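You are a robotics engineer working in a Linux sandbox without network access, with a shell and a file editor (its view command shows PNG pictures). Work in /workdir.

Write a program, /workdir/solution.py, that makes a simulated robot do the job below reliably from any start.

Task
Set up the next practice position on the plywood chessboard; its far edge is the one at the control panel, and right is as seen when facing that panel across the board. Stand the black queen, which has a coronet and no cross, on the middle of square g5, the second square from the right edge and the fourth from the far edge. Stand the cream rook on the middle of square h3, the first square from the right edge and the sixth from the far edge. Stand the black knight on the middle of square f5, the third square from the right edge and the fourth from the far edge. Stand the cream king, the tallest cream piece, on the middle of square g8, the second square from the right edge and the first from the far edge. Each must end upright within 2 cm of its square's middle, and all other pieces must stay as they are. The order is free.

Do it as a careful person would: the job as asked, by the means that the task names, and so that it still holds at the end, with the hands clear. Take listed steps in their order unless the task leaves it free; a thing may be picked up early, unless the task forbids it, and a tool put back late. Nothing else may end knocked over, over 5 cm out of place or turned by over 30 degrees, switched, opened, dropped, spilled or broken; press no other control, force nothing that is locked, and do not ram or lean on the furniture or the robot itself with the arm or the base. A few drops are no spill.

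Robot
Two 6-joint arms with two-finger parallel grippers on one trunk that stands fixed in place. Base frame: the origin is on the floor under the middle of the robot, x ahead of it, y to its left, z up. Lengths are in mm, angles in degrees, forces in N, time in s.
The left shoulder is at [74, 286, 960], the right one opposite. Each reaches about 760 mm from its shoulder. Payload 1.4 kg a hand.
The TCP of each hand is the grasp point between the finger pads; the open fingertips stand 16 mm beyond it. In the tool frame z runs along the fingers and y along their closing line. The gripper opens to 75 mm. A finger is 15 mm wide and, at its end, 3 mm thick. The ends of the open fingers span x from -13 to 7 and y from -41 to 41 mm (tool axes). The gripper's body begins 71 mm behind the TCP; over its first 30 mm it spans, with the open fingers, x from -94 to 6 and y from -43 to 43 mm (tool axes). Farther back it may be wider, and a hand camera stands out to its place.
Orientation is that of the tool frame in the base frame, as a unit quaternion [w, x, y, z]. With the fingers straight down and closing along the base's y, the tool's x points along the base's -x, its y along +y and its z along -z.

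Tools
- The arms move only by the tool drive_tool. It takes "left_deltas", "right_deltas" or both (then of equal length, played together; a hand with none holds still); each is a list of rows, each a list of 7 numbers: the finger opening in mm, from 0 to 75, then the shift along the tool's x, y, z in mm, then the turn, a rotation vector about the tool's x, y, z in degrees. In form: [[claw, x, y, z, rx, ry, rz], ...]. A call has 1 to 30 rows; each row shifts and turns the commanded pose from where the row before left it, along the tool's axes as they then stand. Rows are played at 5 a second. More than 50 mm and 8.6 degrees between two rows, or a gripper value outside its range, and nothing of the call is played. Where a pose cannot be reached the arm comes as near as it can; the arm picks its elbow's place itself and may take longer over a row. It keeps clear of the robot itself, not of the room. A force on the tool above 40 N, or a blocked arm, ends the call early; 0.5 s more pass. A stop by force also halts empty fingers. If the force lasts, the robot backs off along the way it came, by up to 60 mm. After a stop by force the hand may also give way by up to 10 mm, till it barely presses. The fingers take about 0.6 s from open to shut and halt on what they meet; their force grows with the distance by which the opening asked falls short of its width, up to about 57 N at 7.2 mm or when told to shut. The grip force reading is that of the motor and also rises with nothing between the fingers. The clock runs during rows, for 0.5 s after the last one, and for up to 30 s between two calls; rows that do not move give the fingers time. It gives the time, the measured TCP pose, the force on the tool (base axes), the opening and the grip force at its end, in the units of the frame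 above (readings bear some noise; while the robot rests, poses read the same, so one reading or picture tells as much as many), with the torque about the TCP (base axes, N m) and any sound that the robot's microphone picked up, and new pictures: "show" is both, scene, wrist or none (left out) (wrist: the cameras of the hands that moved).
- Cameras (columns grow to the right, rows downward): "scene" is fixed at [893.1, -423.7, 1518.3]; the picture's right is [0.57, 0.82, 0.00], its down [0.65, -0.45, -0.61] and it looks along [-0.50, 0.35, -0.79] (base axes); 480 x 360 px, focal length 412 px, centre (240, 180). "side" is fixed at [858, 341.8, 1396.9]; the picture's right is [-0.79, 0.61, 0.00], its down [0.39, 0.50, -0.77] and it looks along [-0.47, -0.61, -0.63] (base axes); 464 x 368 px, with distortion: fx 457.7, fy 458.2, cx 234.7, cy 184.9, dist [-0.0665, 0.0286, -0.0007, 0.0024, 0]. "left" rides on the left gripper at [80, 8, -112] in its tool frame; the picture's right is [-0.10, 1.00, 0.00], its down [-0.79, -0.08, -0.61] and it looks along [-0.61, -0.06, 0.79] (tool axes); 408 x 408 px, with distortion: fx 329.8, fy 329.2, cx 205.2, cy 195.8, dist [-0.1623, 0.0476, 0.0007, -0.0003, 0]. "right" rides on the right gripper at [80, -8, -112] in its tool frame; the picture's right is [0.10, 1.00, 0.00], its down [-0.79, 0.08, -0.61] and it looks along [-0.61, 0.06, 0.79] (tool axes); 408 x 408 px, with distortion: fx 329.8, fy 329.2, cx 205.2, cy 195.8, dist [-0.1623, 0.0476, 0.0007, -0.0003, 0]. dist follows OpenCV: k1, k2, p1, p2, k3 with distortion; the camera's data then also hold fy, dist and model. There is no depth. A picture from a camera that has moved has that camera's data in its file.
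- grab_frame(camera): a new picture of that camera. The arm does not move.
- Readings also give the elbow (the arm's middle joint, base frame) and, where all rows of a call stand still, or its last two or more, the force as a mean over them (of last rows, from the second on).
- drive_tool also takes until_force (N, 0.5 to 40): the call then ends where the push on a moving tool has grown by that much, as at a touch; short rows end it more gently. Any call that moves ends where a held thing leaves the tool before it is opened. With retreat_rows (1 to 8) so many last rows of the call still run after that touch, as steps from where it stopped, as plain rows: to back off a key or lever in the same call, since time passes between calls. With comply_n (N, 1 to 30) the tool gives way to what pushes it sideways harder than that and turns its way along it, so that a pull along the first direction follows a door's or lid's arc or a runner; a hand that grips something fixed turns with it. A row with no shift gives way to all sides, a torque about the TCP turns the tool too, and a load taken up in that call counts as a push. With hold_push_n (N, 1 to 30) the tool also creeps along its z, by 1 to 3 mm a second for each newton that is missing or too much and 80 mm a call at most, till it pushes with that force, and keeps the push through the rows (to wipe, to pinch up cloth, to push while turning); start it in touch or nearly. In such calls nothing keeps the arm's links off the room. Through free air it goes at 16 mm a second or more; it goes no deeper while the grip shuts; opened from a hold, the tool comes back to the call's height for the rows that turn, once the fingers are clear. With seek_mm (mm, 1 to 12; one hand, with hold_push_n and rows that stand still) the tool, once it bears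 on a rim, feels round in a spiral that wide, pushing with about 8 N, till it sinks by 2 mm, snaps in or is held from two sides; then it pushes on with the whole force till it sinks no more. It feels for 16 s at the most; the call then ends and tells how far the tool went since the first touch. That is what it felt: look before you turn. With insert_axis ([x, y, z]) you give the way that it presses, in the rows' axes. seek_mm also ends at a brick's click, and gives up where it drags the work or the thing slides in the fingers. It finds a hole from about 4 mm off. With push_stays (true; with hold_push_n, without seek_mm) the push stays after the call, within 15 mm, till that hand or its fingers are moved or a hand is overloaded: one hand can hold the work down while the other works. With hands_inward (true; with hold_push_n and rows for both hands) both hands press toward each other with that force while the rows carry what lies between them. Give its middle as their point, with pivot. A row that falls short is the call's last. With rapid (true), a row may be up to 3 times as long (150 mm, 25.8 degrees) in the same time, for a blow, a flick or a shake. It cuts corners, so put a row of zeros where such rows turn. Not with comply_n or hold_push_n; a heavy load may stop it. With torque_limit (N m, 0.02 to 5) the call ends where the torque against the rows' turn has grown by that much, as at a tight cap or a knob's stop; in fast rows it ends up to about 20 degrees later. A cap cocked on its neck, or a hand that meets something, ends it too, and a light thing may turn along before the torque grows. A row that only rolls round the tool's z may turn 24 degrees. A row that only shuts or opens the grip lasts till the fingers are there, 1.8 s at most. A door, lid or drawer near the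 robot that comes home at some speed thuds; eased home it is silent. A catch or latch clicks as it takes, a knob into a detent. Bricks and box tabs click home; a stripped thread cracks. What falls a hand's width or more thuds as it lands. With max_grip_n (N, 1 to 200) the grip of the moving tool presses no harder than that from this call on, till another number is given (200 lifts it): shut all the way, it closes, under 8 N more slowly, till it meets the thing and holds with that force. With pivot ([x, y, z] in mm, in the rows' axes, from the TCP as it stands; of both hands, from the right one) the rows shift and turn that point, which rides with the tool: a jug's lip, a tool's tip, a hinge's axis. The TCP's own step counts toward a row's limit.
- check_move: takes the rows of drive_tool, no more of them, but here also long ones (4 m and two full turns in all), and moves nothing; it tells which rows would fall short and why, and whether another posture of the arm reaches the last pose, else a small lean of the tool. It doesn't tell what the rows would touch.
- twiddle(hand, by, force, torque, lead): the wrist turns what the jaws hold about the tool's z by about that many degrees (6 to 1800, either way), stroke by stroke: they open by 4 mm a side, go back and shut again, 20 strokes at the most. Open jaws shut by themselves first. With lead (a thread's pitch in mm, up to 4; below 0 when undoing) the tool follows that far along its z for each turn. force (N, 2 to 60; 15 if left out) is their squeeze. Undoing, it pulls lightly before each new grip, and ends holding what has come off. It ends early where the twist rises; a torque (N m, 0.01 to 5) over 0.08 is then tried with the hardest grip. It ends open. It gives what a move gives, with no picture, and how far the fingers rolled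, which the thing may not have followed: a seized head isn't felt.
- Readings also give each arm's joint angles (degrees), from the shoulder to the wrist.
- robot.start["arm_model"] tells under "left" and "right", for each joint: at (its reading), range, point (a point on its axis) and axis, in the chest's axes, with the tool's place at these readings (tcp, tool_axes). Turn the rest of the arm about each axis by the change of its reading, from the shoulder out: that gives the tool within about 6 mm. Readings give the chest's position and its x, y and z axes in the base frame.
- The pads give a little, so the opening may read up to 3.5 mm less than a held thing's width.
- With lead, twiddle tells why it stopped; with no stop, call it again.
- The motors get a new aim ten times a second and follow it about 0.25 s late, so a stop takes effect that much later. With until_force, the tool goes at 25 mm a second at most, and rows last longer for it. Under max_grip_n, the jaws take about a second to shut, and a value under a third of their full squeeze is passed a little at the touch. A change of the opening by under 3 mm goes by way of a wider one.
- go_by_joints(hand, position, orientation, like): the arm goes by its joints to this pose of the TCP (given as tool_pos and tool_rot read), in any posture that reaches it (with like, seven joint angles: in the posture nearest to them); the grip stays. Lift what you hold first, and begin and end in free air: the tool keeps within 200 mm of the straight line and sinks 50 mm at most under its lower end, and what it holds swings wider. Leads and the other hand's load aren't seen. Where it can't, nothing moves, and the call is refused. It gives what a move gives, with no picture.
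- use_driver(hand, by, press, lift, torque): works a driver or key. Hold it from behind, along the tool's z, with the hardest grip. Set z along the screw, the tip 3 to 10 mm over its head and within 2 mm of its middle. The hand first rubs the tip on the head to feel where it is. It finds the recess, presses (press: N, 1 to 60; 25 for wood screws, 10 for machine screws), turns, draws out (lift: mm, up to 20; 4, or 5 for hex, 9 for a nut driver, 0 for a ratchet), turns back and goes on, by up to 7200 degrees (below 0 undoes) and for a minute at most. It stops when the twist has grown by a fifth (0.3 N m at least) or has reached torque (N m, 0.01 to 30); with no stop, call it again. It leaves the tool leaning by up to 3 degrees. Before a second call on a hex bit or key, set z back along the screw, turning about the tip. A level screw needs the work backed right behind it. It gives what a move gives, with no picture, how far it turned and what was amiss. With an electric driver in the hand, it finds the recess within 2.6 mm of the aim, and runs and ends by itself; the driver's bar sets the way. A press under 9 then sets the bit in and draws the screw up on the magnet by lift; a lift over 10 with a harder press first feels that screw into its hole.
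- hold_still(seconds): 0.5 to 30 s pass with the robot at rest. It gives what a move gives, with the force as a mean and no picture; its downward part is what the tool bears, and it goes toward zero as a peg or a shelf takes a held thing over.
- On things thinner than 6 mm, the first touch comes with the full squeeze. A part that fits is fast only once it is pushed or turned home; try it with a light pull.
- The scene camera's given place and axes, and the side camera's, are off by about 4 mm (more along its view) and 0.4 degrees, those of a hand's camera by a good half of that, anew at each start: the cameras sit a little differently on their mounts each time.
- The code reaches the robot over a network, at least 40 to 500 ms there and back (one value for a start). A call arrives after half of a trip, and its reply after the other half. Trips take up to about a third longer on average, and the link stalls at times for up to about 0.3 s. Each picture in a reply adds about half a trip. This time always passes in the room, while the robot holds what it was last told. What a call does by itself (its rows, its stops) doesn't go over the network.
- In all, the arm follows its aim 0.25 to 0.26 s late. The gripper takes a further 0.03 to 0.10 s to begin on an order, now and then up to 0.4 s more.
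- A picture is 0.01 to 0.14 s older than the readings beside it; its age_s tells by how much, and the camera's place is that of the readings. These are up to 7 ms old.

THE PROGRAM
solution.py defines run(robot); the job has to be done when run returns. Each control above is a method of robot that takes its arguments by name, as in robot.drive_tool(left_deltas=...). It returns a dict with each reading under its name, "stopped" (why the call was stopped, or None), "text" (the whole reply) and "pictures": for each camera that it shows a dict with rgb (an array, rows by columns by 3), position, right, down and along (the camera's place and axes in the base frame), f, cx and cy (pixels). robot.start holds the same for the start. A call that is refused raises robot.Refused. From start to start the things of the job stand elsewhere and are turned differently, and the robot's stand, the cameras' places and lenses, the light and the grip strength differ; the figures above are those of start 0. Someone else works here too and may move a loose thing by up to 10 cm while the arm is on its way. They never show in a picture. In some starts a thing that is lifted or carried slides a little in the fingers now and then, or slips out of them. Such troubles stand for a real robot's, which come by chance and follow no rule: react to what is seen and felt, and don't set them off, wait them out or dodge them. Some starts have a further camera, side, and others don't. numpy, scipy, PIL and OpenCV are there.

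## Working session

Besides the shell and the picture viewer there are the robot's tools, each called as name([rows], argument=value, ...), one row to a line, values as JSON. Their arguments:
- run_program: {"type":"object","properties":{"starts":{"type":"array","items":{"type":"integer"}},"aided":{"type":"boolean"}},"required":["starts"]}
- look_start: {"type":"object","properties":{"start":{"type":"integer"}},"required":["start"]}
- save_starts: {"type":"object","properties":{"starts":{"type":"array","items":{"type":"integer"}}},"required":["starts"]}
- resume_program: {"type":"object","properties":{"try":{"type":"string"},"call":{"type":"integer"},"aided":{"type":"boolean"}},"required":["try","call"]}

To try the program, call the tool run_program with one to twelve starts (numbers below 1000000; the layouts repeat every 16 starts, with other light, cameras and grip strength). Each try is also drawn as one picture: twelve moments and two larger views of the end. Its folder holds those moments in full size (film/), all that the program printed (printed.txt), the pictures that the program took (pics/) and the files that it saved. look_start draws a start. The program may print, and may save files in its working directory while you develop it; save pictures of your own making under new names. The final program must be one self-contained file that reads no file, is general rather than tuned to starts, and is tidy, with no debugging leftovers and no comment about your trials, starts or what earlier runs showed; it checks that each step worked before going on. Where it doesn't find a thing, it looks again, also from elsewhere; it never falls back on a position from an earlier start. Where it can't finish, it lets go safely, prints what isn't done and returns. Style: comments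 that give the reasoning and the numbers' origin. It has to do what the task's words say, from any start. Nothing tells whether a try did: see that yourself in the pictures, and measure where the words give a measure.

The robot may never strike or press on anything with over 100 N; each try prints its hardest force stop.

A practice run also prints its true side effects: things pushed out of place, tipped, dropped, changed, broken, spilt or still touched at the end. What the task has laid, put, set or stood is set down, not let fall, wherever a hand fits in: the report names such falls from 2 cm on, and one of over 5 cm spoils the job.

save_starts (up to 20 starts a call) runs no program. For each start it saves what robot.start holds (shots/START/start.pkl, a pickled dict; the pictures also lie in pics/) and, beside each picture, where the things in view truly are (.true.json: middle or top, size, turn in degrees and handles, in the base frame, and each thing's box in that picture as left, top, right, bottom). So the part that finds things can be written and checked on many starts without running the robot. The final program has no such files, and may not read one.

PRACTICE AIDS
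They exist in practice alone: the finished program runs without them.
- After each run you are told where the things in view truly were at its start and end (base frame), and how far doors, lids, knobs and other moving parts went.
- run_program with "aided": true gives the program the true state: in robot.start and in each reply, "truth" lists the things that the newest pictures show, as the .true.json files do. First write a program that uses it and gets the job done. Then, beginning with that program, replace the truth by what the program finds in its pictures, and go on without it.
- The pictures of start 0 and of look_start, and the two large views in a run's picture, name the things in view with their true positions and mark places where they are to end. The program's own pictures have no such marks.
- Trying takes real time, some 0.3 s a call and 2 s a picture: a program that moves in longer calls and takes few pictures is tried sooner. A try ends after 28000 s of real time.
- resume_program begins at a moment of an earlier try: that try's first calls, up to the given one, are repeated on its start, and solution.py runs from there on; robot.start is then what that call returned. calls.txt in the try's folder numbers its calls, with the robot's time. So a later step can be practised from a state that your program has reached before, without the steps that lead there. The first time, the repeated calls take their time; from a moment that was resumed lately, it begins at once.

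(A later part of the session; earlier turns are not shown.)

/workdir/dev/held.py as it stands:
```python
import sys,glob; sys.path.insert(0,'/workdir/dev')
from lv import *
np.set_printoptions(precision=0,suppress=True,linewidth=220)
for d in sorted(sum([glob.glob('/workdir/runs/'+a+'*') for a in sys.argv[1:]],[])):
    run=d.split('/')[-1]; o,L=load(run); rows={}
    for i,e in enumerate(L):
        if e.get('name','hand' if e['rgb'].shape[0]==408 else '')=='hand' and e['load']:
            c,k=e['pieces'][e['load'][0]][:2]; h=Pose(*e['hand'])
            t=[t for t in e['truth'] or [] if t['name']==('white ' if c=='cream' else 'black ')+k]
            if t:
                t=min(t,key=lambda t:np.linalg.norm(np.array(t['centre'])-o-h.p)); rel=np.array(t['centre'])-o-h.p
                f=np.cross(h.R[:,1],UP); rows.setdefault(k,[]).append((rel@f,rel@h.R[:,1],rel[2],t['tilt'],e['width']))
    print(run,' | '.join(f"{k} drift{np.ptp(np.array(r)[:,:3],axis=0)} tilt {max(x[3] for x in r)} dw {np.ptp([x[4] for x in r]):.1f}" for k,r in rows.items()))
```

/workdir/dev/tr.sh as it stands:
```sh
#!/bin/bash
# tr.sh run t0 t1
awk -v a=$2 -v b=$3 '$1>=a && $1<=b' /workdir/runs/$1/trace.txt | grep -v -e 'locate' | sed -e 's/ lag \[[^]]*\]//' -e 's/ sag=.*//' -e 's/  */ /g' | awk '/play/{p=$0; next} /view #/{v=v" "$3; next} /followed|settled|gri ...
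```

run_program(starts=[16,20,21,25,26,27,30,40], aided=true)

```text
start 16: the program ran to its end; ended at 404 s after 311 calls; force stops 0; side effects: none; picture: runs/021_start16/film.png
truly, at the start (base frame, mm): black queen middle [699.0, -145.0, 829.0], turned 60.0 degrees; square g five top [615.0, -127.0, 791.0], turned 180.0 degrees; white rook middle [585.0, -301.0, 818.0], turned -38.0 degrees; square h three top [561.0, -19.0, 791.0], turned 180.0 degrees; black knight middle [638.0, -22.0, 820.0], turned 132.0 degrees; square f five top [669.0, -127.0, 791.0], turned 180.0 degrees; white king middle [720.0, -287.0, 834.0], turned 76.0 degrees; square g eight top [615.0, -289.0, 791.0], turned 180.0 degrees; ring pull middle [425.0, -298.0, 869.0], turned to -0.0 degrees (shut 0.0, open 80.0); open soda can middle [422.0, -290.0, 810.0], turned -156.0 degrees; scrap of masking tape middle [506.0, -445.0, 797.0], turned 180.0 degrees; white knight middle [561.0, 91.0, 820.0], turned 142.0 degrees; black pawn middle [563.0, 35.0, 813.0], turned -130.0 degrees; board power switch middle [612.0, -430.0, 972.0], turned to 11.0 degrees (shut -11.0, open 11.0); white pawn middle [616.0, -238.0, 813.0], turned -50.0 degrees; black pawn middle [618.0, -78.0, 813.0], turned 180.0 degrees
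truly, at the end (base frame, mm): black queen middle [618.0, -127.0, 829.0], turned 90.0 degrees; square g five top [615.0, -127.0, 791.0], turned 180.0 degrees; white rook middle [563.0, -15.0, 818.0], turned 82.0 degrees; square h three top [561.0, -19.0, 791.0], turned 180.0 degrees; black knight middle [667.0, -124.0, 820.0], turned 178.0 degrees; square f five top [669.0, -127.0, 791.0], turned 180.0 degrees; white king middle [611.0, -290.0, 834.0], turned 53.0 degrees; square g eight top [615.0, -289.0, 791.0], turned 180.0 degrees; ring pull middle [425.0, -298.0, 869.0], turned to -0.0 degrees (shut 0.0, open 80.0); black pawn middle [618.0, -78.0, 813.0], turned 180.0 degrees; white pawn middle [616.0, -238.0, 813.0], turned -50.0 degrees; open soda can middle [422.0, -290.0, 810.0], turned -156.0 degrees; white pawn middle [667.0, -74.0, 813.0], turned 20.0 degrees; black pawn middle [563.0, 35.0, 813.0], turned -130.0 degrees; white pawn middle [670.0, -233.0, 813.0], turned -170.0 degrees; white bishop middle [669.0, -291.0, 824.0], turned 70.0 degrees
truly, parts that move: ring pull turns from 0 (shut) to 80 (open) degrees: -0 at the start, -0 to -0 on the way, -0 at the end; board power switch turns from -11 (shut) to 11 (open) degrees: 11 at the start, 11 to 11 on the way, 11 at the end; mode dial turns from 0 (shut) to 110 (open) degrees: 0 at the start, 0 to 0 on the way, 0 at the end; piece button slides from 0 (shut) to 3 (open) mm: -0 at the start, -0 to -0 on the way, -0 at the end
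The black queen stands on g5, 4 mm from its middle.
The black knight stands on f5, 4 mm from its middle.
The cream rook stands on h3, 5 mm from its middle.
The cream king stands on g8, 4 mm from its middle.

start 20: the program ran to its end; ended at 512 s after 349 calls; force stops 0; side effects: none; picture: runs/021_start20/film.png
truly, at the start (base frame, mm): black queen middle [695.0, -207.0, 829.0], turned -5.0 degrees; square g five top [615.0, -177.0, 791.0], turned 180.0 degrees; white rook middle [569.0, -351.0, 818.0], turned 138.0 degrees; square h three top [561.0, -69.0, 791.0], turned 180.0 degrees; black knight middle [622.0, -35.0, 820.0], turned 73.0 degrees; square f five top [669.0, -177.0, 791.0], turned 180.0 degrees; white king middle [721.0, -343.0, 834.0], turned -172.0 degrees; square g eight top [615.0, -339.0, 791.0], turned 180.0 degrees; ring pull middle [425.0, -348.0, 869.0], turned to -0.0 degrees (shut 0.0, open 80.0); open soda can middle [422.0, -340.0, 810.0], turned -156.0 degrees; white knight middle [561.0, 41.0, 820.0], turned 142.0 degrees; black pawn middle [563.0, -15.0, 813.0], turned -130.0 degrees; white pawn middle [616.0, -288.0, 813.0], turned -50.0 degrees; scrap of masking tape middle [506.0, -495.0, 797.0], turned 180.0 degrees; board power switch middle [612.0, -480.0, 972.0], turned to 11.0 degrees (shut -11.0, open 11.0); black pawn middle [618.0, -128.0, 813.0], turned 180.0 degrees
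truly, at the end (base frame, mm): black queen middle [616.0, -174.0, 829.0], turned -24.0 degrees; square g five top [615.0, -177.0, 791.0], turned 180.0 degrees; white rook middle [562.0, -65.0, 818.0], turned -160.0 degrees; square h three top [561.0, -69.0, 791.0], turned 180.0 degrees; black knight middle [671.0, -177.0, 820.0], turned -18.0 degrees; square f five top [669.0, -177.0, 791.0], turned 180.0 degrees; white king middle [615.0, -340.0, 834.0], turned 139.0 degrees; square g eight top [615.0, -339.0, 791.0], turned 180.0 degrees; ring pull middle [425.0, -348.0, 869.0], turned to -0.0 degrees (shut 0.0, open 80.0); black pawn middle [618.0, -128.0, 813.0], turned 180.0 degrees; white pawn middle [616.0, -288.0, 813.0], turned -50.0 degrees; open soda can middle [422.0, -340.0, 810.0], turned -156.0 degrees; white pawn middle [667.0, -124.0, 813.0], turned 20.0 degrees; black pawn middle [563.0, -15.0, 813.0], turned -130.0 degrees; white pawn middle [670.0, -283.0, 813.0], turned -170.0 degrees; white bishop middle [669.0, -341.0, 824.0], turned 70.0 degrees
truly, parts that move: ring pull turns from 0 (shut) to 80 (open) degrees: -0 at the start, -0 to -0 on the way, -0 at the end; board power switch turns from -11 (shut) to 11 (open) degrees: 11 at the start, 11 to 11 on the way, 11 at the end; mode dial turns from 0 (shut) to 110 (open) degrees: 0 at the start, 0 to 0 on the way, 0 at the end; scan button slides from 0 (shut) to 3 (open) mm: -0 at the start, -0 to -0 on the way, -0 at the end; piece button slides from 0 (shut) to 3 (open) mm: -0 at the start, -0 to -0 on the way, -0 at the end
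Trouble: the cream rook is no longer where it was
The black queen stands on g5, 4 mm from its middle.
The black knight stands on f5, 2 mm from its middle.
The cream rook stands on h3, 4 mm from its middle.
The cream king stands on g8, 1 mm from its middle.

start 21: the program ran to its end; ended at 559 s after 324 calls; force stops 0; side effects: none; picture: runs/021_start21/film.png
truly, at the start (base frame, mm): black queen middle [732.0, -159.0, 829.0], turned 129.0 degrees; square g five top [615.0, -127.0, 791.0], turned 180.0 degrees; white rook middle [567.0, -300.0, 818.0], turned 178.0 degrees; square h three top [561.0, -19.0, 791.0], turned 180.0 degrees; black knight middle [617.0, -6.0, 820.0], turned -101.0 degrees; square f five top [669.0, -127.0, 791.0], turned 180.0 degrees; white king middle [720.0, -260.0, 834.0], turned 86.0 degrees; square g eight top [615.0, -289.0, 791.0], turned 180.0 degrees; ring pull middle [425.0, -298.0, 869.0], turned to -0.0 degrees (shut 0.0, open 80.0); open soda can middle [422.0, -290.0, 810.0], turned -156.0 degrees; white knight middle [561.0, 91.0, 820.0], turned 142.0 degrees; black pawn middle [563.0, 35.0, 813.0], turned -130.0 degrees; white pawn middle [616.0, -238.0, 813.0], turned -50.0 degrees; scrap of masking tape middle [506.0, -445.0, 797.0], turned 180.0 degrees; board power switch middle [612.0, -430.0, 972.0], turned to 11.0 degrees (shut -11.0, open 11.0); black pawn middle [618.0, -78.0, 813.0], turned 180.0 degrees
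truly, at the end (base frame, mm): black queen middle [615.0, -129.0, 829.0], turned 159.0 degrees; square g five top [615.0, -127.0, 791.0], turned 180.0 degrees; white rook middle [562.0, -18.0, 818.0], turned -73.0 degrees; square h three top [561.0, -19.0, 791.0], turned 180.0 degrees; black knight middle [668.0, -129.0, 820.0], turned -147.0 degrees; square f five top [669.0, -127.0, 791.0], turned 180.0 degrees; white king middle [615.0, -289.0, 834.0], turned 36.0 degrees; square g eight top [615.0, -289.0, 791.0], turned 180.0 degrees; ring pull middle [425.0, -298.0, 869.0], turned to -0.0 degrees (shut 0.0, open 80.0); black pawn middle [618.0, -78.0, 813.0], turned 180.0 degrees; white pawn middle [616.0, -238.0, 813.0], turned -50.0 degrees; open soda can middle [422.0, -290.0, 810.0], turned -156.0 degrees; white pawn middle [667.0, -74.0, 813.0], turned 20.0 degrees; black pawn middle [563.0, 35.0, 813.0], turned -130.0 degrees; white pawn middle [670.0, -233.0, 813.0], turned -170.0 degrees; white bishop middle [669.0, -291.0, 824.0], turned 70.0 degrees
truly, parts that move: ring pull turns from 0 (shut) to 80 (open) degrees: -0 at the start, -0 to -0 on the way, -0 at the end; board power switch turns from -11 (shut) to 11 (open) degrees: 11 at the start, 11 to 11 on the way, 11 at the end; mode dial turns from 0 (shut) to 110 (open) degrees: 0 at the start, 0 to 0 on the way, 0 at the end; piece button slides from 0 (shut) to 3 (open) mm: -0 at the start, -0 to -0 on the way, -0 at the end
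The black queen stands on g5, 2 mm from its middle.
The black knight stands on f5, 1 mm from its middle.
The cream rook stands on h3, 1 mm from its middle.
The cream king stands on g8, 1 mm from its middle.

start 25: the program ran to its end; ended at 442 s after 303 calls; force stops 0; side effects: none; picture: runs/021_start25/film.png
truly, at the start (base frame, mm): black queen middle [724.0, -119.0, 829.0], turned -103.0 degrees; square g five top [615.0, -127.0, 791.0], turned 180.0 degrees; white rook middle [591.0, -302.0, 818.0], turned 71.0 degrees; square h three top [561.0, -19.0, 791.0], turned 180.0 degrees; black knight middle [614.0, -3.0, 820.0], turned -2.0 degrees; square f five top [669.0, -127.0, 791.0], turned 180.0 degrees; white king middle [721.0, -293.0, 834.0], turned -172.0 degrees; square g eight top [615.0, -289.0, 791.0], turned 180.0 degrees; ring pull middle [425.0, -298.0, 869.0], turned to -0.0 degrees (shut 0.0, open 80.0); open soda can middle [422.0, -290.0, 810.0], turned -156.0 degrees; scrap of masking tape middle [506.0, -445.0, 797.0], turned 180.0 degrees; white knight middle [561.0, 91.0, 820.0], turned 142.0 degrees; board power switch middle [612.0, -430.0, 972.0], turned to 11.0 degrees (shut -11.0, open 11.0); black pawn middle [563.0, 35.0, 813.0], turned -130.0 degrees; white pawn middle [616.0, -238.0, 813.0], turned -50.0 degrees; black pawn middle [618.0, -78.0, 813.0], turned 180.0 degrees
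truly, at the end (base frame, mm): black queen middle [618.0, -125.0, 829.0], turned -73.0 degrees; square g five top [615.0, -127.0, 791.0], turned 180.0 degrees; white rook middle [563.0, -15.0, 818.0], turned 62.0 degrees; square h three top [561.0, -19.0, 791.0], turned 180.0 degrees; black knight middle [672.0, -124.0, 820.0], turned -6.0 degrees; square f five top [669.0, -127.0, 791.0], turned 180.0 degrees; white king middle [616.0, -288.0, 834.0], turned 138.0 degrees; square g eight top [615.0, -289.0, 791.0], turned 180.0 degrees; ring pull middle [425.0, -298.0, 869.0], turned to -0.0 degrees (shut 0.0, open 80.0); black pawn middle [618.0, -78.0, 813.0], turned 180.0 degrees; white pawn middle [616.0, -238.0, 813.0], turned -50.0 degrees; open soda can middle [422.0, -290.0, 810.0], turned -156.0 degrees; white pawn middle [667.0, -74.0, 813.0], turned 20.0 degrees; black pawn middle [563.0, 35.0, 813.0], turned -130.0 degrees; white pawn middle [670.0, -233.0, 813.0], turned -170.0 degrees; white bishop middle [669.0, -291.0, 824.0], turned 70.0 degrees
truly, parts that move: ring pull turns from 0 (shut) to 80 (open) degrees: -0 at the start, -0 to -0 on the way, -0 at the end; board power switch turns from -11 (shut) to 11 (open) degrees: 11 at the start, 11 to 11 on the way, 11 at the end; mode dial turns from 0 (shut) to 110 (open) degrees: 0 at the start, 0 to 0 on the way, 0 at the end; piece button slides from 0 (shut) to 3 (open) mm: -0 at the start, -0 to -0 on the way, -0 at the end
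The black queen stands on g5, 4 mm from its middle.
The black knight stands on f5, 5 mm from its middle.
The cream rook stands on h3, 4 mm from its middle.
The cream king stands on g8, 2 mm from its middle.

start 26: the program ran to its end; ended at 430 s after 302 calls; force stops 0; side effects: none; picture: runs/021_start26/film.png
truly, at the start (base frame, mm): black queen middle [731.0, -156.0, 829.0], turned -55.0 degrees; square g five top [615.0, -177.0, 791.0], turned 180.0 degrees; white rook middle [578.0, -338.0, 818.0], turned -162.0 degrees; square h three top [561.0, -69.0, 791.0], turned 180.0 degrees; black knight middle [632.0, -74.0, 820.0], turned 104.0 degrees; square f five top [669.0, -177.0, 791.0], turned 180.0 degrees; white king middle [721.0, -343.0, 834.0], turned -172.0 degrees; square g eight top [615.0, -339.0, 791.0], turned 180.0 degrees; ring pull middle [425.0, -348.0, 869.0], turned to -0.0 degrees (shut 0.0, open 80.0); open soda can middle [422.0, -340.0, 810.0], turned -156.0 degrees; white knight middle [561.0, 41.0, 820.0], turned 142.0 degrees; black pawn middle [563.0, -15.0, 813.0], turned -130.0 degrees; white pawn middle [616.0, -288.0, 813.0], turned -50.0 degrees; scrap of masking tape middle [506.0, -495.0, 797.0], turned 180.0 degrees; black pawn middle [618.0, -128.0, 813.0], turned 180.0 degrees; board power switch middle [612.0, -480.0, 972.0], turned to 11.0 degrees (shut -11.0, open 11.0)
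truly, at the end (base frame, mm): black queen middle [616.0, -177.0, 829.0], turned -25.0 degrees; square g five top [615.0, -177.0, 791.0], turned 180.0 degrees; white rook middle [563.0, -68.0, 818.0], turned -152.0 degrees; square h three top [561.0, -69.0, 791.0], turned 180.0 degrees; black knight middle [670.0, -176.0, 820.0], turned 13.0 degrees; square f five top [669.0, -177.0, 791.0], turned 180.0 degrees; white king middle [615.0, -338.0, 834.0], turned 138.0 degrees; square g eight top [615.0, -339.0, 791.0], turned 180.0 degrees; ring pull middle [425.0, -348.0, 869.0], turned to -0.0 degrees (shut 0.0, open 80.0); black pawn middle [618.0, -128.0, 813.0], turned 180.0 degrees; white pawn middle [616.0, -288.0, 813.0], turned -50.0 degrees; open soda can middle [422.0, -340.0, 810.0], turned -156.0 degrees; white pawn middle [667.0, -124.0, 813.0], turned 20.0 degrees; black pawn middle [563.0, -15.0, 813.0], turned -130.0 degrees; white pawn middle [670.0, -283.0, 813.0], turned -170.0 degrees; white bishop middle [669.0, -341.0, 824.0], turned 70.0 degrees
truly, parts that move: ring pull turns from 0 (shut) to 80 (open) degrees: -0 at the start, -0 to -0 on the way, -0 at the end; board power switch turns from -11 (shut) to 11 (open) degrees: 11 at the start, 11 to 11 on the way, 11 at the end; mode dial turns from 0 (shut) to 110 (open) degrees: 0 at the start, 0 to 0 on the way, 0 at the end; scan button slides from 0 (shut) to 3 (open) mm: -0 at the start, -0 to -0 on the way, -0 at the end; piece button slides from 0 (shut) to 3 (open) mm: -0 at the start, -0 to -0 on the way, -0 at the end
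The black queen stands on g5, 2 mm from its middle.
The black knight stands on f5, 2 mm from its middle.
The cream rook stands on h3, 2 mm from its middle.
The cream king stands on g8, 2 mm from its middle.

start 27: the program ran to its end; ended at 346 s after 294 calls; force stops 0; side effects: none; picture: runs/021_start27/film.png
truly, at the start (base frame, mm): black queen middle [728.0, -176.0, 829.0], turned 136.0 degrees; square g five top [615.0, -177.0, 791.0], turned 180.0 degrees; white rook middle [587.0, -352.0, 818.0], turned -102.0 degrees; square h three top [561.0, -69.0, 791.0], turned 180.0 degrees; black knight middle [623.0, -65.0, 820.0], turned -179.0 degrees; square f five top [669.0, -177.0, 791.0], turned 180.0 degrees; white king middle [721.0, -343.0, 834.0], turned -172.0 degrees; square g eight top [615.0, -339.0, 791.0], turned 180.0 degrees; ring pull middle [425.0, -348.0, 869.0], turned to -0.0 degrees (shut 0.0, open 80.0); open soda can middle [422.0, -340.0, 810.0], turned -156.0 degrees; white pawn middle [616.0, -288.0, 813.0], turned -50.0 degrees; scrap of masking tape middle [506.0, -495.0, 797.0], turned 180.0 degrees; board power switch middle [612.0, -480.0, 972.0], turned to 11.0 degrees (shut -11.0, open 11.0); black pawn middle [618.0, -128.0, 813.0], turned 180.0 degrees; black pawn middle [563.0, -15.0, 813.0], turned -130.0 degrees; white knight middle [561.0, 41.0, 820.0], turned 142.0 degrees
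truly, at the end (base frame, mm): black queen middle [620.0, -177.0, 829.0], turned 146.0 degrees; square g five top [615.0, -177.0, 791.0], turned 180.0 degrees; white rook middle [558.0, -71.0, 818.0], turned -102.0 degrees; square h three top [561.0, -69.0, 791.0], turned 180.0 degrees; black knight middle [666.0, -181.0, 820.0], turned -169.0 degrees; square f five top [669.0, -177.0, 791.0], turned 180.0 degrees; white king middle [616.0, -340.0, 834.0], turned 138.0 degrees; square g eight top [615.0, -339.0, 791.0], turned 180.0 degrees; ring pull middle [425.0, -348.0, 869.0], turned to -0.0 degrees (shut 0.0, open 80.0); black pawn middle [618.0, -128.0, 813.0], turned 180.0 degrees; white pawn middle [616.0, -288.0, 813.0], turned -50.0 degrees; open soda can middle [422.0, -340.0, 810.0], turned -156.0 degrees; black pawn middle [563.0, -15.0, 813.0], turned -130.0 degrees; white pawn middle [667.0, -124.0, 813.0], turned 20.0 degrees; white pawn middle [670.0, -283.0, 813.0], turned -170.0 degrees; white bishop middle [669.0, -341.0, 824.0], turned 70.0 degrees
truly, parts that move: ring pull turns from 0 (shut) to 80 (open) degrees: -0 at the start, -0 to -0 on the way, -0 at the end; board power switch turns from -11 (shut) to 11 (open) degrees: 11 at the start, 11 to 11 on the way, 11 at the end; mode dial turns from 0 (shut) to 110 (open) degrees: 0 at the start, 0 to 0 on the way, 0 at the end; piece button slides from 0 (shut) to 3 (open) mm: -0 at the start, -0 to -0 on the way, -0 at the end
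The black queen stands on g5, 5 mm from its middle.
The black knight stands on f5, 3 mm from its middle.
The cream rook stands on h3, 4 mm from its middle.
The cream king stands on g8, 1 mm from its middle.

start 30: the program ran to its end; ended at 404 s after 305 calls; force stops 0; side effects: none; picture: runs/021_start30/film.png
truly, at the start (base frame, mm): black queen middle [711.0, -176.0, 829.0], turned 134.0 degrees; square g five top [615.0, -177.0, 791.0], turned 180.0 degrees; white rook middle [569.0, -308.0, 818.0], turned 167.0 degrees; square h three top [561.0, -69.0, 791.0], turned 180.0 degrees; black knight middle [628.0, -52.0, 820.0], turned 174.0 degrees; square f five top [669.0, -177.0, 791.0], turned 180.0 degrees; white king middle [721.0, -343.0, 834.0], turned -172.0 degrees; square g eight top [615.0, -339.0, 791.0], turned 180.0 degrees; ring pull middle [425.0, -348.0, 869.0], turned to -0.0 degrees (shut 0.0, open 80.0); open soda can middle [422.0, -340.0, 810.0], turned -156.0 degrees; white knight middle [561.0, 41.0, 820.0], turned 142.0 degrees; black pawn middle [563.0, -15.0, 813.0], turned -130.0 degrees; scrap of masking tape middle [506.0, -495.0, 797.0], turned 180.0 degrees; board power switch middle [612.0, -480.0, 972.0], turned to 11.0 degrees (shut -11.0, open 11.0); white pawn middle [616.0, -288.0, 813.0], turned -50.0 degrees; black pawn middle [618.0, -128.0, 813.0], turned 180.0 degrees
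truly, at the end (base frame, mm): black queen middle [617.0, -179.0, 829.0], turned 152.0 degrees; square g five top [615.0, -177.0, 791.0], turned 180.0 degrees; white rook middle [562.0, -68.0, 818.0], turned 176.0 degrees; square h three top [561.0, -69.0, 791.0], turned 180.0 degrees; black knight middle [665.0, -177.0, 820.0], turned 179.0 degrees; square f five top [669.0, -177.0, 791.0], turned 180.0 degrees; white king middle [619.0, -339.0, 834.0], turned 138.0 degrees; square g eight top [615.0, -339.0, 791.0], turned 180.0 degrees; ring pull middle [425.0, -348.0, 869.0], turned to -0.0 degrees (shut 0.0, open 80.0); black pawn middle [618.0, -128.0, 813.0], turned 180.0 degrees; white pawn middle [616.0, -288.0, 813.0], turned -50.0 degrees; open soda can middle [422.0, -340.0, 810.0], turned -156.0 degrees; white pawn middle [667.0, -124.0, 813.0], turned 20.0 degrees; black pawn middle [563.0, -15.0, 813.0], turned -130.0 degrees; white pawn middle [670.0, -283.0, 813.0], turned -170.0 degrees; white bishop middle [669.0, -341.0, 824.0], turned 70.0 degrees
truly, parts that move: ring pull turns from 0 (shut) to 80 (open) degrees: -0 at the start, -0 to -0 on the way, -0 at the end; board power switch turns from -11 (shut) to 11 (open) degrees: 11 at the start, 11 to 11 on the way, 11 at the end; mode dial turns from 0 (shut) to 110 (open) degrees: 0 at the start, 0 to 0 on the way, 0 at the end; piece button slides from 0 (shut) to 3 (open) mm: -0 at the start, -0 to -0 on the way, -0 at the end; scan button slides from 0 (shut) to 3 (open) mm: -0 at the start, -0 to -0 on the way, -0 at the end
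The black queen stands on g5, 3 mm from its middle.
The black knight stands on f5, 3 mm from its middle.
The cream rook stands on h3, 1 mm from its middle.
The cream king stands on g8, 4 mm from its middle.

start 40: the program ran to its end; ended at 375 s after 315 calls; force stops 0; side effects: none; picture: runs/021_start40/film.png
truly, at the start (base frame, mm): black queen middle [728.0, -160.0, 829.0], turned -147.0 degrees; square g five top [615.0, -177.0, 791.0], turned 180.0 degrees; white rook middle [563.0, -327.0, 818.0], turned -139.0 degrees; square h three top [561.0, -69.0, 791.0], turned 180.0 degrees; black knight middle [624.0, -39.0, 820.0], turned -93.0 degrees; square f five top [669.0, -177.0, 791.0], turned 180.0 degrees; white king middle [726.0, -338.0, 834.0], turned 90.0 degrees; square g eight top [615.0, -339.0, 791.0], turned 180.0 degrees; ring pull middle [425.0, -348.0, 869.0], turned to -0.0 degrees (shut 0.0, open 80.0); open soda can middle [422.0, -340.0, 810.0], turned -156.0 degrees; scrap of masking tape middle [506.0, -495.0, 797.0], turned 180.0 degrees; white pawn middle [616.0, -288.0, 813.0], turned -50.0 degrees; board power switch middle [612.0, -480.0, 972.0], turned to 11.0 degrees (shut -11.0, open 11.0); black pawn middle [618.0, -128.0, 813.0], turned 180.0 degrees; white knight middle [561.0, 41.0, 820.0], turned 142.0 degrees; black pawn middle [563.0, -15.0, 813.0], turned -130.0 degrees
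truly, at the end (base frame, mm): black queen middle [615.0, -178.0, 829.0], turned -150.0 degrees; square g five top [615.0, -177.0, 791.0], turned 180.0 degrees; white rook middle [561.0, -66.0, 818.0], turned -129.0 degrees; square h three top [561.0, -69.0, 791.0], turned 180.0 degrees; black knight middle [662.0, -180.0, 820.0], turned -161.0 degrees; square f five top [669.0, -177.0, 791.0], turned 180.0 degrees; white king middle [614.0, -337.0, 834.0], turned 70.0 degrees; square g eight top [615.0, -339.0, 791.0], turned 180.0 degrees; ring pull middle [425.0, -348.0, 869.0], turned to -0.0 degrees (shut 0.0, open 80.0); black pawn middle [618.0, -128.0, 813.0], turned 180.0 degrees; white pawn middle [616.0, -288.0, 813.0], turned -50.0 degrees; open soda can middle [422.0, -340.0, 810.0], turned -156.0 degrees; white pawn middle [667.0, -124.0, 813.0], turned 20.0 degrees; black pawn middle [563.0, -15.0, 813.0], turned -130.0 degrees; white pawn middle [670.0, -283.0, 813.0], turned -170.0 degrees; white bishop middle [669.0, -341.0, 824.0], turned 70.0 degrees
truly, parts that move: ring pull turns from 0 (shut) to 80 (open) degrees: -0 at the start, -0 to -0 on the way, -0 at the end; board power switch turns from -11 (shut) to 11 (open) degrees: 11 at the start, 11 to 11 on the way, 11 at the end; mode dial turns from 0 (shut) to 110 (open) degrees: 0 at the start, 0 to 0 on the way, 0 at the end; piece button slides from 0 (shut) to 3 (open) mm: -0 at the start, -0 to -0 on the way, -0 at the end
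The black queen stands on g5, 1 mm from its middle.
The black knight stands on f5, 7 mm from its middle.
The cream rook stands on h3, 3 mm from its middle.
The cream king stands on g8, 3 mm from its middle.
```

```bash
cd /workdir && export OMP_NUM_THREADS=1 && python3 dev/kn.py 021 && python3 dev/held.py 021 && python3 dev/sm.py 021 | grep -v -e PLAN | cut -c1-260
```

```text
021_start21  tilt 48 h 32 | heading  -161  -178  -178 | fw    6    7    8 | w 21.2 21.2 | end tilt 2 h 32
021_start40  tilt 45 h 40 | heading  -153   178   179 | fw    1   -5   -5 | w 14.6 14.4 | end tilt 2 h 40
021_start25  tilt 42 h 43 | heading   -32    -7    -6 | fw    6    6    6 | w 17.8 17.8 | end tilt 0 h 43
021_start20  tilt 51 h 38 | heading    13     6     2 | fw    8   10   10 | w 19.5 18.6 | end tilt 2 h 40
021_start26  tilt 42 h 43 | heading    54    13    13 | fw    7   -1   -0 | w 15.4 15.2 | end tilt 1 h 43
021_start16  tilt 54 h 45 | heading   142   178   178 | fw    7    4    5 | w 15.6 15.3 | end tilt 1 h 45
021_start27  tilt 39 h 37 | heading   161   171   172 | fw    3    1    1 | w 19.5 19.5 | end tilt 0 h 37
021_start30  tilt 36 h 46 | heading   164   179   179 | fw   -0   -4   -6 | w 13.5 13.2 | end tilt 4 h 47
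021_start16 queen drift[1. 1. 1.] tilt 1 dw 0.0 | knight drift[1. 0. 1.] tilt 2 dw 0.3 | rook drift[1. 1. 1.] tilt 2 dw 0.0 | king drift[2. 2. 2.] tilt 1 dw 0.0
021_start20 knight drift[1. 1. 2.] tilt 3 dw 0.9 | rook drift[1. 1. 3.] tilt 2 dw 0.3 | queen drift[1. 1. 0.] tilt 1 dw 0.0 | king drift[1. 2. 2.] tilt 2 dw 0.0
021_start21 knight drift[1. 1. 1.] tilt 2 dw 0.0 | rook drift[2. 1. 4.] tilt 2 dw 0.6 | queen drift[1. 1. 1.] tilt 2 dw 0.0 | king drift[1. 2. 1.] tilt 3 dw 0.0
021_start25 queen drift[0. 1. 1.] tilt 1 dw 0.0 | knight drift[1. 1. 1.] tilt 1 dw 0.0 | rook drift[1. 1. 1.] tilt 1 dw 0.0 | king drift[1. 1. 1.] tilt 0 dw 0.0
021_start26 queen drift[1. 1. 1.] tilt 1 dw 0.0 | knight drift[1. 1. 1.] tilt 1 dw 0.0 | rook drift[1. 1. 1.] tilt 0 dw 0.0 | king drift[1. 1. 1.] tilt 1 dw 0.0
021_start27 knight drift[1. 1. 1.] tilt 1 dw 0.0 | rook drift[1. 1. 7.] tilt 1 dw 1.0 | queen drift[1. 1. 1.] tilt 1 dw 0.0 | king drift[2. 2. 2.] tilt 1 dw 0.0
021_start30 queen drift[1. 1. 1.] tilt 2 dw 0.0 | knight drift[1. 1. 1.] tilt 4 dw 0.3 | rook drift[1. 1. 1.] tilt 1 dw 0.0 | king drift[4. 4. 2.] tilt 1 dw 0.0
021_start40 knight drift[1. 1. 1.] tilt 2 dw 0.2 | rook drift[1. 1. 1.] tilt 1 dw 0.0 | queen drift[1. 1. 1.] tilt 2 dw 0.0 | king drift[1. 1. 0.] tilt 1 dw 0.0
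== 021_start16 views 166 {'side', 'hand', 'scene'}  403.7 cpu 108.31243909099999
   follow miss mean [ 0.1 -0.4  0. ] sd [1.1 1.2 3.1] max [3.1 3.6 9.3] sag [0.01, -0.23, 0.14, -0.17, 0.02, 0.01]
   grasp miss [2.0, 0.8, 1.8, 1.9] widths ['20.0', '15.6', '16.6', '16.1'] lifts ['17', '12', '11', '15', '0', '0', '16', '13', '13', '12', '13', '0', '0', '12', '14', '14', '13', '12', '13', '14', '15', '13', '0', '0', '9', '10', '11', '15', '16', '0', '0']
== 021_start20 views 183 {'side', 'hand', 'scene'}  512.2 cpu 122.046173273
   MOVED white rook [-181. -201.] -> [-186. -171.] tilt 0 t 173.0 176.7 view 58 hand [-182. -198.  124.] [-182. -200.   80.]
   follow miss mean [ 0.3 -0.2  0.7] sd [1.7 1.3 3.2] max [ 7.5  3.6 13.8] sag [0.04, -0.14, -0.11, -0.17, 0.06, -0.01]
   grasp miss [1.8, 1.9, 2.0, 1.4] widths ['19.5', '16.7', '16.7', '16.1'] lifts ['9', '16', '15', '13', '12', '14', '12', '0', '0', '11', '17', '14', '14', '14', '14', '15', '0', '0', '16', '17', '13', '14', '0', '0', '9', '15', '15', '16', '13', '0', '0']
    176.7 TROUBLE why=the cream rook is no longer where it was
== 021_start21 views 172 {'side', 'hand', 'scene'}  559.2 cpu 111.082118387
   follow miss mean [ 0.3 -0.2  1. ] sd [2.2 0.9 4.7] max [ 9.1  2.4 23.9] sag [-0.01, 0.06, -0.29, 0.12, 0.02, -0.01]
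   grasp miss [1.3, 1.3, 1.6, 1.9] widths ['21.2', '16.2', '15.9', '20.7'] lifts ['13', '18', '18', '18', '17', '19', '0', '0', '13', '15', '15', '16', '16', '16', '15', '14', '18', '0', '0', '18', '13', '14', '15', '15', '0', '0', '9', '14', '17', '15', '19',
== 021_start25 views 169 {'side', 'hand', 'scene'}  441.7 cpu 102.552497821
   follow miss mean [ 0.1 -0.4  0. ] sd [1.1 1.  2.2] max [5.2 3.1 6.8] sag [0.0, 0.01, -0.32, 0.15, 0.02, -0.04]
   grasp miss [0.7, 1.3, 1.8, 2.8] widths ['19.9', '17.8', '16.8', '21.3'] lifts ['13', '12', '13', '13', '0', '0', '12', '14', '14', '14', '14', '14', '10', '13', '0', '0', '12', '14', '13', '14', '14', '15', '13', '0', '0', '17', '13', '13', '12', '16', '0',
== 021_start26 views 169 {'side', 'hand', 'scene'}  429.7 cpu 100.303401469
   MOVED black knight [-118.   76.] -> [-122.   70.] tilt 1 t 159.4 165.7 view 52 hand [-123.   71.   47.] [-122.   72.   43.]
   follow miss mean [-0.1 -0.2  0.2] sd [1.2 0.9 1.9] max [4.3 2.9 8.8] sag [0.1, -0.11, -0.17, 0.06, -0.01, -0.02]
   grasp miss [0.9, 1.4, 2.1, 1.6] widths ['20.0', '15.4', '16.5', '21.3'] lifts ['15', '12', '13', '14', '0', '0', '15', '14', '15', '14', '13', '16', '11', '17', '0', '0', '14', '15', '15', '15', '15', '15', '13', '0', '0', '15', '13', '15', '12', '14', '0',
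== 021_start27 views 166 {'side', 'hand', 'scene'}  346.1 cpu 102.050483112
   follow miss mean [ 0.1 -0.3  0.2] sd [1.4 1.2 2.3] max [4.3 3.7 7.7] sag [-0.03, -0.01, -0.23, 0.1, -0.03, -0.06]
   grasp miss [0.5, 2.2, 2.0, 2.0] widths ['19.5', '17.0', '20.2', '21.5'] lifts ['7', '14', '13', '14', '14', '14', '0', '0', '13', '16', '19', '20', '20', '21', '21', '3', '3', '8', '13', '14', '14', '15', '0', '0', '12', '12', '12', '14', '11', '0', '0']
== 021_start30 views 166 {'side', 'hand', 'scene'}  404.2 cpu 101.08082850699999
   follow miss mean [ 0.  -0.2  0.4] sd [1.4 1.1 2.4] max [3.4 3.  6. ] sag [0.04, -0.03, -0.24, 0.19, 0.05, 0.02]
   grasp miss [1.3, 2.4, 1.0, 2.3] widths ['16.2', '13.5', '16.7', '21.3'] lifts ['7', '9', '11', '14', '0', '0', '7', '14', '15', '16', '14', '16', '19', '14', '0', '0', '16', '16', '16', '13', '15', '17', '0', '0', '9', '12', '17', '14', '13', '0', '0']
== 021_start40 views 166 {'side', 'hand', 'scene'}  375.4 cpu 112.982533354
   MOVED black knight [-126.  111.] -> [-128.  105.] tilt 1 t 72.9 78.7 view 19 hand [-124.  109.   47.] [-126.  109.   40.]
   follow miss mean [-0.1 -0.6  0.5] sd [1.3 0.9 2.8] max [ 3.6  3.  10.1] sag [-0.01, 0.04, -0.34, 0.2, -0.06, -0.04]
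   grasp miss [2.3, 1.9, 1.2, 6.5] widths ['14.6', '16.3', '16.3', '21.4'] lifts ['18', '14', '15', '12', '16', '17', '0', '0', '13', '17', '16', '15', '15', '16', '14', '0', '0', '12', '14', '15', '15', '16', '0', '0', '22', '13', '15', '16', '17', '0', '0']
```

```bash
cd /workdir && export OMP_NUM_THREADS=1 && for r in 021_start21 021_start20; do echo $r; dev/tr.sh $r 0 999 | grep followed | python3 -c "
import sys,re
for l in sys.stdin:
    m=re.search(r'miss=\[([^\]]*)\]',l)
    if m and abs(float(m.group(1).split()[2]))>7.5: print(l.rstrip())
"; done; dev/tr.sh 021_start27 0 999 | grep 'held cream rook' | cut -c1-170
```

```text
021_start21
 88.7[-133.3 91.3 94.8] el 39.7 w 40.0 gf 0.1 F [2.7, 0.1, 1.7]  | followed miss=[ -2.6 -1.8 -13.8] dq=[-0. 0.5 1.7 -0.9 0. -0. ]
 170.7[-139.2 -132.6 116.9] el 18.8 w 75.0 gf 0.1 F [-1.3, 0.0, -0.2]  | followed miss=[ 8.9 0.5 18.1] dq=[ 0.1 -0.9 0.2 -0.9 0.2 0.2]
 305.2[-139.4 -132.6 118.4] el 21.1 w 74.9 gf 0.1 F [-4.0, -0.6, 0.3]  | followed miss=[ 9.1 0.5 16.6] dq=[ 0.1 0.6 -2.1 0.4 -0. 0.2]
 310.5[-186. -62.3 127.1] el 48.9 w 74.9 gf 0.0 F [3.5, 0.5, -2.8]  | followed miss=[3.3 1.5 7.9] dq=[ 0.2 0. -1.6 0.5 0.4 0.2]
 424.7[-139.1 -132.9 114.6] el 18.9 w 75.0 gf 0.0 F [4.0, 0.5, -0.9]  | followed miss=[ 8.9 0.9 20.4] dq=[ 0.1 -0.8 0.1 -0.7 -0. 0.1]
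 429.9[-183.3 -61.2 127.1] el 48.9 w 75.0 gf 0.1 F [-4.0, -0.2, -3.9]  | followed miss=[0.6 0.4 7.9] dq=[ 0. 0. -1.6 1.2 -0. 0.3]
 533.6[-138.4 -131.8 111.1] el 16.9 w 74.7 gf 0.1 F [4.0, 1.3, -3.3]  | followed miss=[ 8.1 -0.3 23.9] dq=[ 0.1 -2.2 2.1 -1.5 0.1 0.2]
021_start20
 141.2[-160. -62.7 126.8] el 29.0 w 74.7 gf 0.1 F [0.1, 0.7, 0.1]  | followed miss=[ 4.6 -2. 8.2] dq=[-0.1 -0.5 -0.5 -0.2 -0.2 0.1]
 198.7[-160.3 -64.2 126. ] el 28.4 w 74.7 gf 0.1 F [2.8, 1.9, 0.6]  | followed miss=[ 4.9 -0.5 9. ] dq=[ 0.1 -0.7 0. -0.7 0.1 0.2]
 236.7[-181.8 -170.4 82.9] el 58.4 w 38.8 gf 0.1 F [1.3, 0.1, 2.7]  | followed miss=[-3.6 -0.7 -7.9] dq=[-0.1 0.9 -0.2 0.7 -0.1 -0. ]
 302.7[-159.7 -64.1 127.4] el 27.0 w 75.0 gf 0.0 F [-4.6, -0.8, -1.2]  | followed miss=[ 4.3 -0.7 7.6] dq=[ 0.1 -1.1 1.1 -1.2 0. -0. ]
 354.8[-57.7 -57.4 64.3] el 42.5 w 16.7 gf 20.4 F [0.1, 0.5, -3.3]  | followed miss=[2.9 0.8 9. ] dq=[ 0. -0.6 -0.1 -0.6 -0. -0.2]
 396.8[-161.8 -63.6 125.2] el 28.2 w 74.7 gf 0.0 F [-3.2, -1.5, -0.7]  | followed miss=[ 6.3 -1.1 9.8] dq=[ 0.1 -0.6 -0.1 -0.9 0.2 0.1]
 490.0[-162.9 -64.1 121.2] el 29.0 w 75.0 gf 0.1 F [1.5, 0.2, 0.2]  | followed miss=[ 7.5 -0.6 13.8] dq=[ 0.1 -0.6 -1.1 -0.5 0. -0. ]
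 #59 #60 #61  151.2 held cream rook [-164.4 -202.7 11.5] shift [0. 0. 0.] g 525 a 796 b 0 TRUE [-164. -203.] z13.0 tilt 0 yaw -102.0
 #62 #63 #64  154.0 held cream rook [-183. -158.2 16.2] shift [ 0. -0. -0.6] g 548 a 796 b 5 TRUE [-183. -158.] z16.0 tilt 0 yaw -102.0
 #65 #66 #67  156.9 held cream rook [-183.9 -105.4 14.7] shift [-0. 0. 4.] g 482 a 773 b 54 TRUE [-184. -106.] z19.0 tilt 0 yaw -102.0
 #68 #69 #70  160.0 held cream rook [-184.6 -60.7 13.2] shift [0. 0. 6.] g 436 a 756 b 81 TRUE [-185. -61.] z20.0 tilt 0 yaw -102.0
 #71 #72 #73  163.0 held cream rook [-184.2 -16.1 13.8] shift [0. 0. 6.] g 409 a 756 b 76 TRUE [-184. -16.] z20.0 tilt 0 yaw -102.0
 #74 #75 #76  165.9 held cream rook [-183.4 37.4 14.1] shift [-0. 0. 6.] g 403 a 756 b 85 TRUE [-184. 37.] z21.0 tilt 0 yaw -101.0
 #77 #78 #79  168.6 held cream rook [-187.7 79.4 14.5] shift [-0. 0. 6.] g 399 a 756 b 94 TRUE [-188. 79.] z21.0 tilt 0 yaw -101.0
 #80  171.7 held cream rook [-192.1 79.6 -3.6] shift [0. 0. 6.] g 413 a 756 b 84 TRUE [-192. 79.] z3.0 tilt 0 yaw -102.0
  171.7 held cream rook [-192.1 79.6 -3.6] shift [5.9 0. 0. ] g 413 a 756 b 141 TRUE [-192. 79.] z3.0 tilt 0 yaw -102.0
```

```bash
cd /workdir && export OMP_NUM_THREADS=1 && cat > dev/t25.py <<'E'
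import sys,glob,re,numpy as np
np.set_printoptions(precision=1,suppress=True)
rows=[]
for d in sorted(sum([glob.glob('/workdir/runs/'+a+'*') for a in sys.argv[1:]],[])):
    for l in open(d+'/trace.txt'):
        m=re.search(r'(held|confirm) (\w+ \w+) \[([^\]]*)\] shift \[([^\]]*)\] g (\S+) a (\S+) b (\S+) TRUE \[([^\]]*)\] z(\S+) tilt (\S+)',l)
        if m:
            p=np.array(m[3].split(),float); s=np.array(m[4].split(),float); t=np.r_[np.array(m[8].split(),float),float(m[9])]
            rows.append((m[1],m[2],float(m[7]),float(m[6]),np.linalg.norm(p-t),np.linalg.norm(p+s-t),p[2]-t[2],(p+s-t)[2],d[-11:],l[:7]))
for mode in('held','confirm'):
  for lo,hi in((-9,.02),(.02,.04),(.04,.06),(.06,.08),(.08,.1),(.1,.13),(.13,.2),(.2,9)):
    R=[r for r in rows if r[0]==mode and r[3]>100 and lo<=r[2]/r[3]<hi]
    if R:
        a=np.array([r[4:8] for r in R]); print(mode,lo,hi,len(R),'before',a[:,0].mean().round(1),a[:,0].max().round(1),'after',a[:,1].mean().round(1),a[:,1].max().round(1),'z',a[:,2].mean().round(1),a[:,3].mean().round(1),'worse>2:',(a[:,1]>a[:,0]+2).sum(),'better>2:',(a[:,1]<a[:,0]-2).sum(), {k:sum(r[1]==k for r in R) for k in set(r[1] for r in R)})
E
python3 dev/t25.py 017 019 021
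```

```text
held -9 0.02 296 before 1.7 10.6 after 1.8 10.7 z -0.1 -0.1 worse>2: 1 better>2: 0 {'black knight': 69, 'black queen': 69, 'cream rook': 110, 'cream king': 48}
held 0.02 0.04 100 before 2.1 10.4 after 1.8 9.3 z -0.0 0.0 worse>2: 1 better>2: 2 {'black knight': 26, 'black queen': 29, 'cream rook': 17, 'cream king': 28}
held 0.04 0.06 57 before 2.6 10.4 after 2.4 10.6 z -0.3 -0.2 worse>2: 0 better>2: 1 {'black knight': 19, 'black queen': 5, 'cream rook': 15, 'cream king': 18}
held 0.06 0.08 24 before 2.7 7.2 after 2.1 7.4 z -0.2 0.1 worse>2: 0 better>2: 1 {'black knight': 4, 'black queen': 7, 'cream rook': 5, 'cream king': 8}
held 0.08 0.1 26 before 4.0 8.2 after 4.0 9.1 z 0.0 -0.8 worse>2: 2 better>2: 1 {'black knight': 16, 'black queen': 3, 'cream rook': 2, 'cream king': 5}
held 0.1 0.13 32 before 5.2 9.3 after 4.1 15.9 z -1.1 -1.4 worse>2: 1 better>2: 12 {'black knight': 15, 'black queen': 3, 'cream rook': 12, 'cream king': 2}
held 0.13 0.2 5 before 4.7 6.6 after 7.6 21.7 z -0.6 -5.6 worse>2: 2 better>2: 1 {'black knight': 3, 'cream rook': 2}
held 0.2 9 7 before 3.9 9.4 after 3.4 10.1 z 0.2 -0.8 worse>2: 0 better>2: 1 {'black knight': 5, 'cream king': 2}
confirm -9 0.02 281 before 0.9 6.9 after 1.0 3.9 z 0.0 0.0 worse>2: 7 better>2: 2 {'black knight': 75, 'black queen': 66, 'cream rook': 83, 'cream king': 57}
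confirm 0.02 0.04 38 before 1.4 8.8 after 2.2 7.3 z 0.0 0.0 worse>2: 8 better>2: 2 {'black knight': 9, 'black queen': 11, 'cream rook': 5, 'cream king': 13}
confirm 0.04 0.06 9 before 1.6 3.8 after 2.9 6.4 z 0.0 0.0 worse>2: 3 better>2: 0 {'black knight': 2, 'black queen': 4, 'cream rook': 1, 'cream king': 2}
confirm 0.06 0.08 6 before 2.1 3.9 after 2.5 4.8 z -0.3 -0.3 worse>2: 1 better>2: 0 {'black knight': 2, 'black queen': 2, 'cream king': 2}
confirm 0.08 0.1 6 before 1.6 3.1 after 2.5 5.7 z 0.0 0.0 worse>2: 2 better>2: 0 {'black knight': 2, 'black queen': 1, 'cream rook': 1, 'cream king': 2}
confirm 0.1 0.13 8 before 3.5 6.4 after 2.5 4.0 z -0.2 -0.2 worse>2: 0 better>2: 2 {'black knight': 2, 'black queen': 2, 'cream rook': 1, 'cream king': 3}
confirm 0.13 0.2 8 before 3.4 6.8 after 2.5 4.2 z 0.0 0.0 worse>2: 0 better>2: 2 {'black knight': 2, 'black queen': 4, 'cream rook': 1, 'cream king': 1}
confirm 0.2 9 1 before 13.6 13.6 after 3.4 3.4 z 0.0 0.0 worse>2: 0 better>2: 1 {'black knight': 1}
```

```bash
cd /workdir && export OMP_NUM_THREADS=1 && cat >> dev/t25.py <<'E'
print()
for r in rows:
    if r[0]=='held' and (r[5]>7 or r[4]>7): print(r[8],r[9],r[1],'b',r[2],'a',r[3],'ACC' if r[2]>40+.08*r[3] else '   ','err %.1f -> %.1f  z %.1f -> %.1f'%r[4:8])
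E
python3 dev/t25.py 017 019 021 | sed -n '/^$/,$p'
```

```text
/017_start8  104.9  black knight b 90.0 a 784.0     err 7.7 -> 8.6  z -0.2 -> -3.9
/017_start8  107.7  black knight b 77.0 a 796.0     err 7.6 -> 8.0  z 0.3 -> -2.6
/017_start8  110.6  black knight b 91.0 a 812.0     err 8.1 -> 8.8  z 0.0 -> -3.4
/017_start8  113.4  black knight b 85.0 a 827.0     err 8.1 -> 8.6  z 0.2 -> -2.9
/017_start8  117.3  black knight b 73.0 a 837.0     err 7.5 -> 8.1  z -0.4 -> -3.3
/017_start8  120.0  black knight b 80.0 a 826.0     err 8.2 -> 9.1  z -0.3 -> -4.0
/017_start8  123.0  black knight b 77.0 a 841.0     err 7.8 -> 8.3  z -0.0 -> -2.9
/017_start8  123.0  black knight b 24.0 a 841.0     err 7.8 -> 3.9  z -0.0 -> 0.0
019_start14  167.1  black knight b 55.0 a 792.0     err 7.2 -> 7.4  z 0.1 -> -2.2
019_start14  172.1  black knight b 162.0 a 627.0 ACC err 9.4 -> 10.1  z 0.5 -> -4.4
019_start14  175.0  black knight b 0.0 a 759.0     err 9.6 -> 9.6  z -3.6 -> -3.6
019_start14  178.4  black knight b 4.0 a 790.0     err 10.1 -> 10.2  z -3.7 -> -4.0
019_start14  181.6  black knight b 2.0 a 814.0     err 10.6 -> 10.7  z -3.9 -> -4.2
019_start14  184.8  black knight b 0.0 a 828.0     err 10.1 -> 10.1  z -3.5 -> -3.5
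019_start14  187.9  black knight b 6.0 a 829.0     err 10.1 -> 10.3  z -4.7 -> -5.0
019_start14  191.6  black knight b 2.0 a 220.0     err 9.6 -> 9.6  z -4.1 -> -4.1
019_start14  195.3  black knight b 9.0 a 225.0     err 10.4 -> 10.6  z -3.7 -> -4.0
019_start14  195.3  black knight b 8.0 a 225.0     err 10.4 -> 9.3  z -3.7 -> -3.7
021_start16  178.5  black knight b 33.0 a 236.0     err 3.2 -> 21.7  z 0.3 -> -21.5
021_start25  209.9  black knight b 37.0 a 310.0     err 2.0 -> 15.9  z 0.2 -> -15.8
021_start27  171.7  cream rook b 141.0 a 756.0 ACC err 6.6 -> 8.8  z -6.6 -> -6.6
021_start40   82.5  black knight b 67.0 a 634.0     err 8.0 -> 8.1  z 0.4 -> -2.2
021_start40   85.3  black knight b 71.0 a 676.0     err 7.7 -> 8.2  z -0.1 -> -3.0
021_start40   88.1  black knight b 76.0 a 694.0     err 8.3 -> 8.8  z -0.1 -> -3.2
021_start40   91.2  black knight b 88.0 a 722.0     err 8.5 -> 9.0  z -0.1 -> -3.5
021_start40   93.9  black knight b 65.0 a 726.0     err 7.9 -> 8.2  z 0.4 -> -2.5
021_start40   96.6  black knight b 73.0 a 707.0     err 9.3 -> 9.1  z 2.0 -> -1.1
021_start40   99.9  black knight b 77.0 a 743.0     err 8.5 -> 8.8  z 0.2 -> -2.7
021_start40   99.9  black knight b 29.0 a 743.0     err 8.5 -> 3.3  z 0.2 -> 0.2
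```

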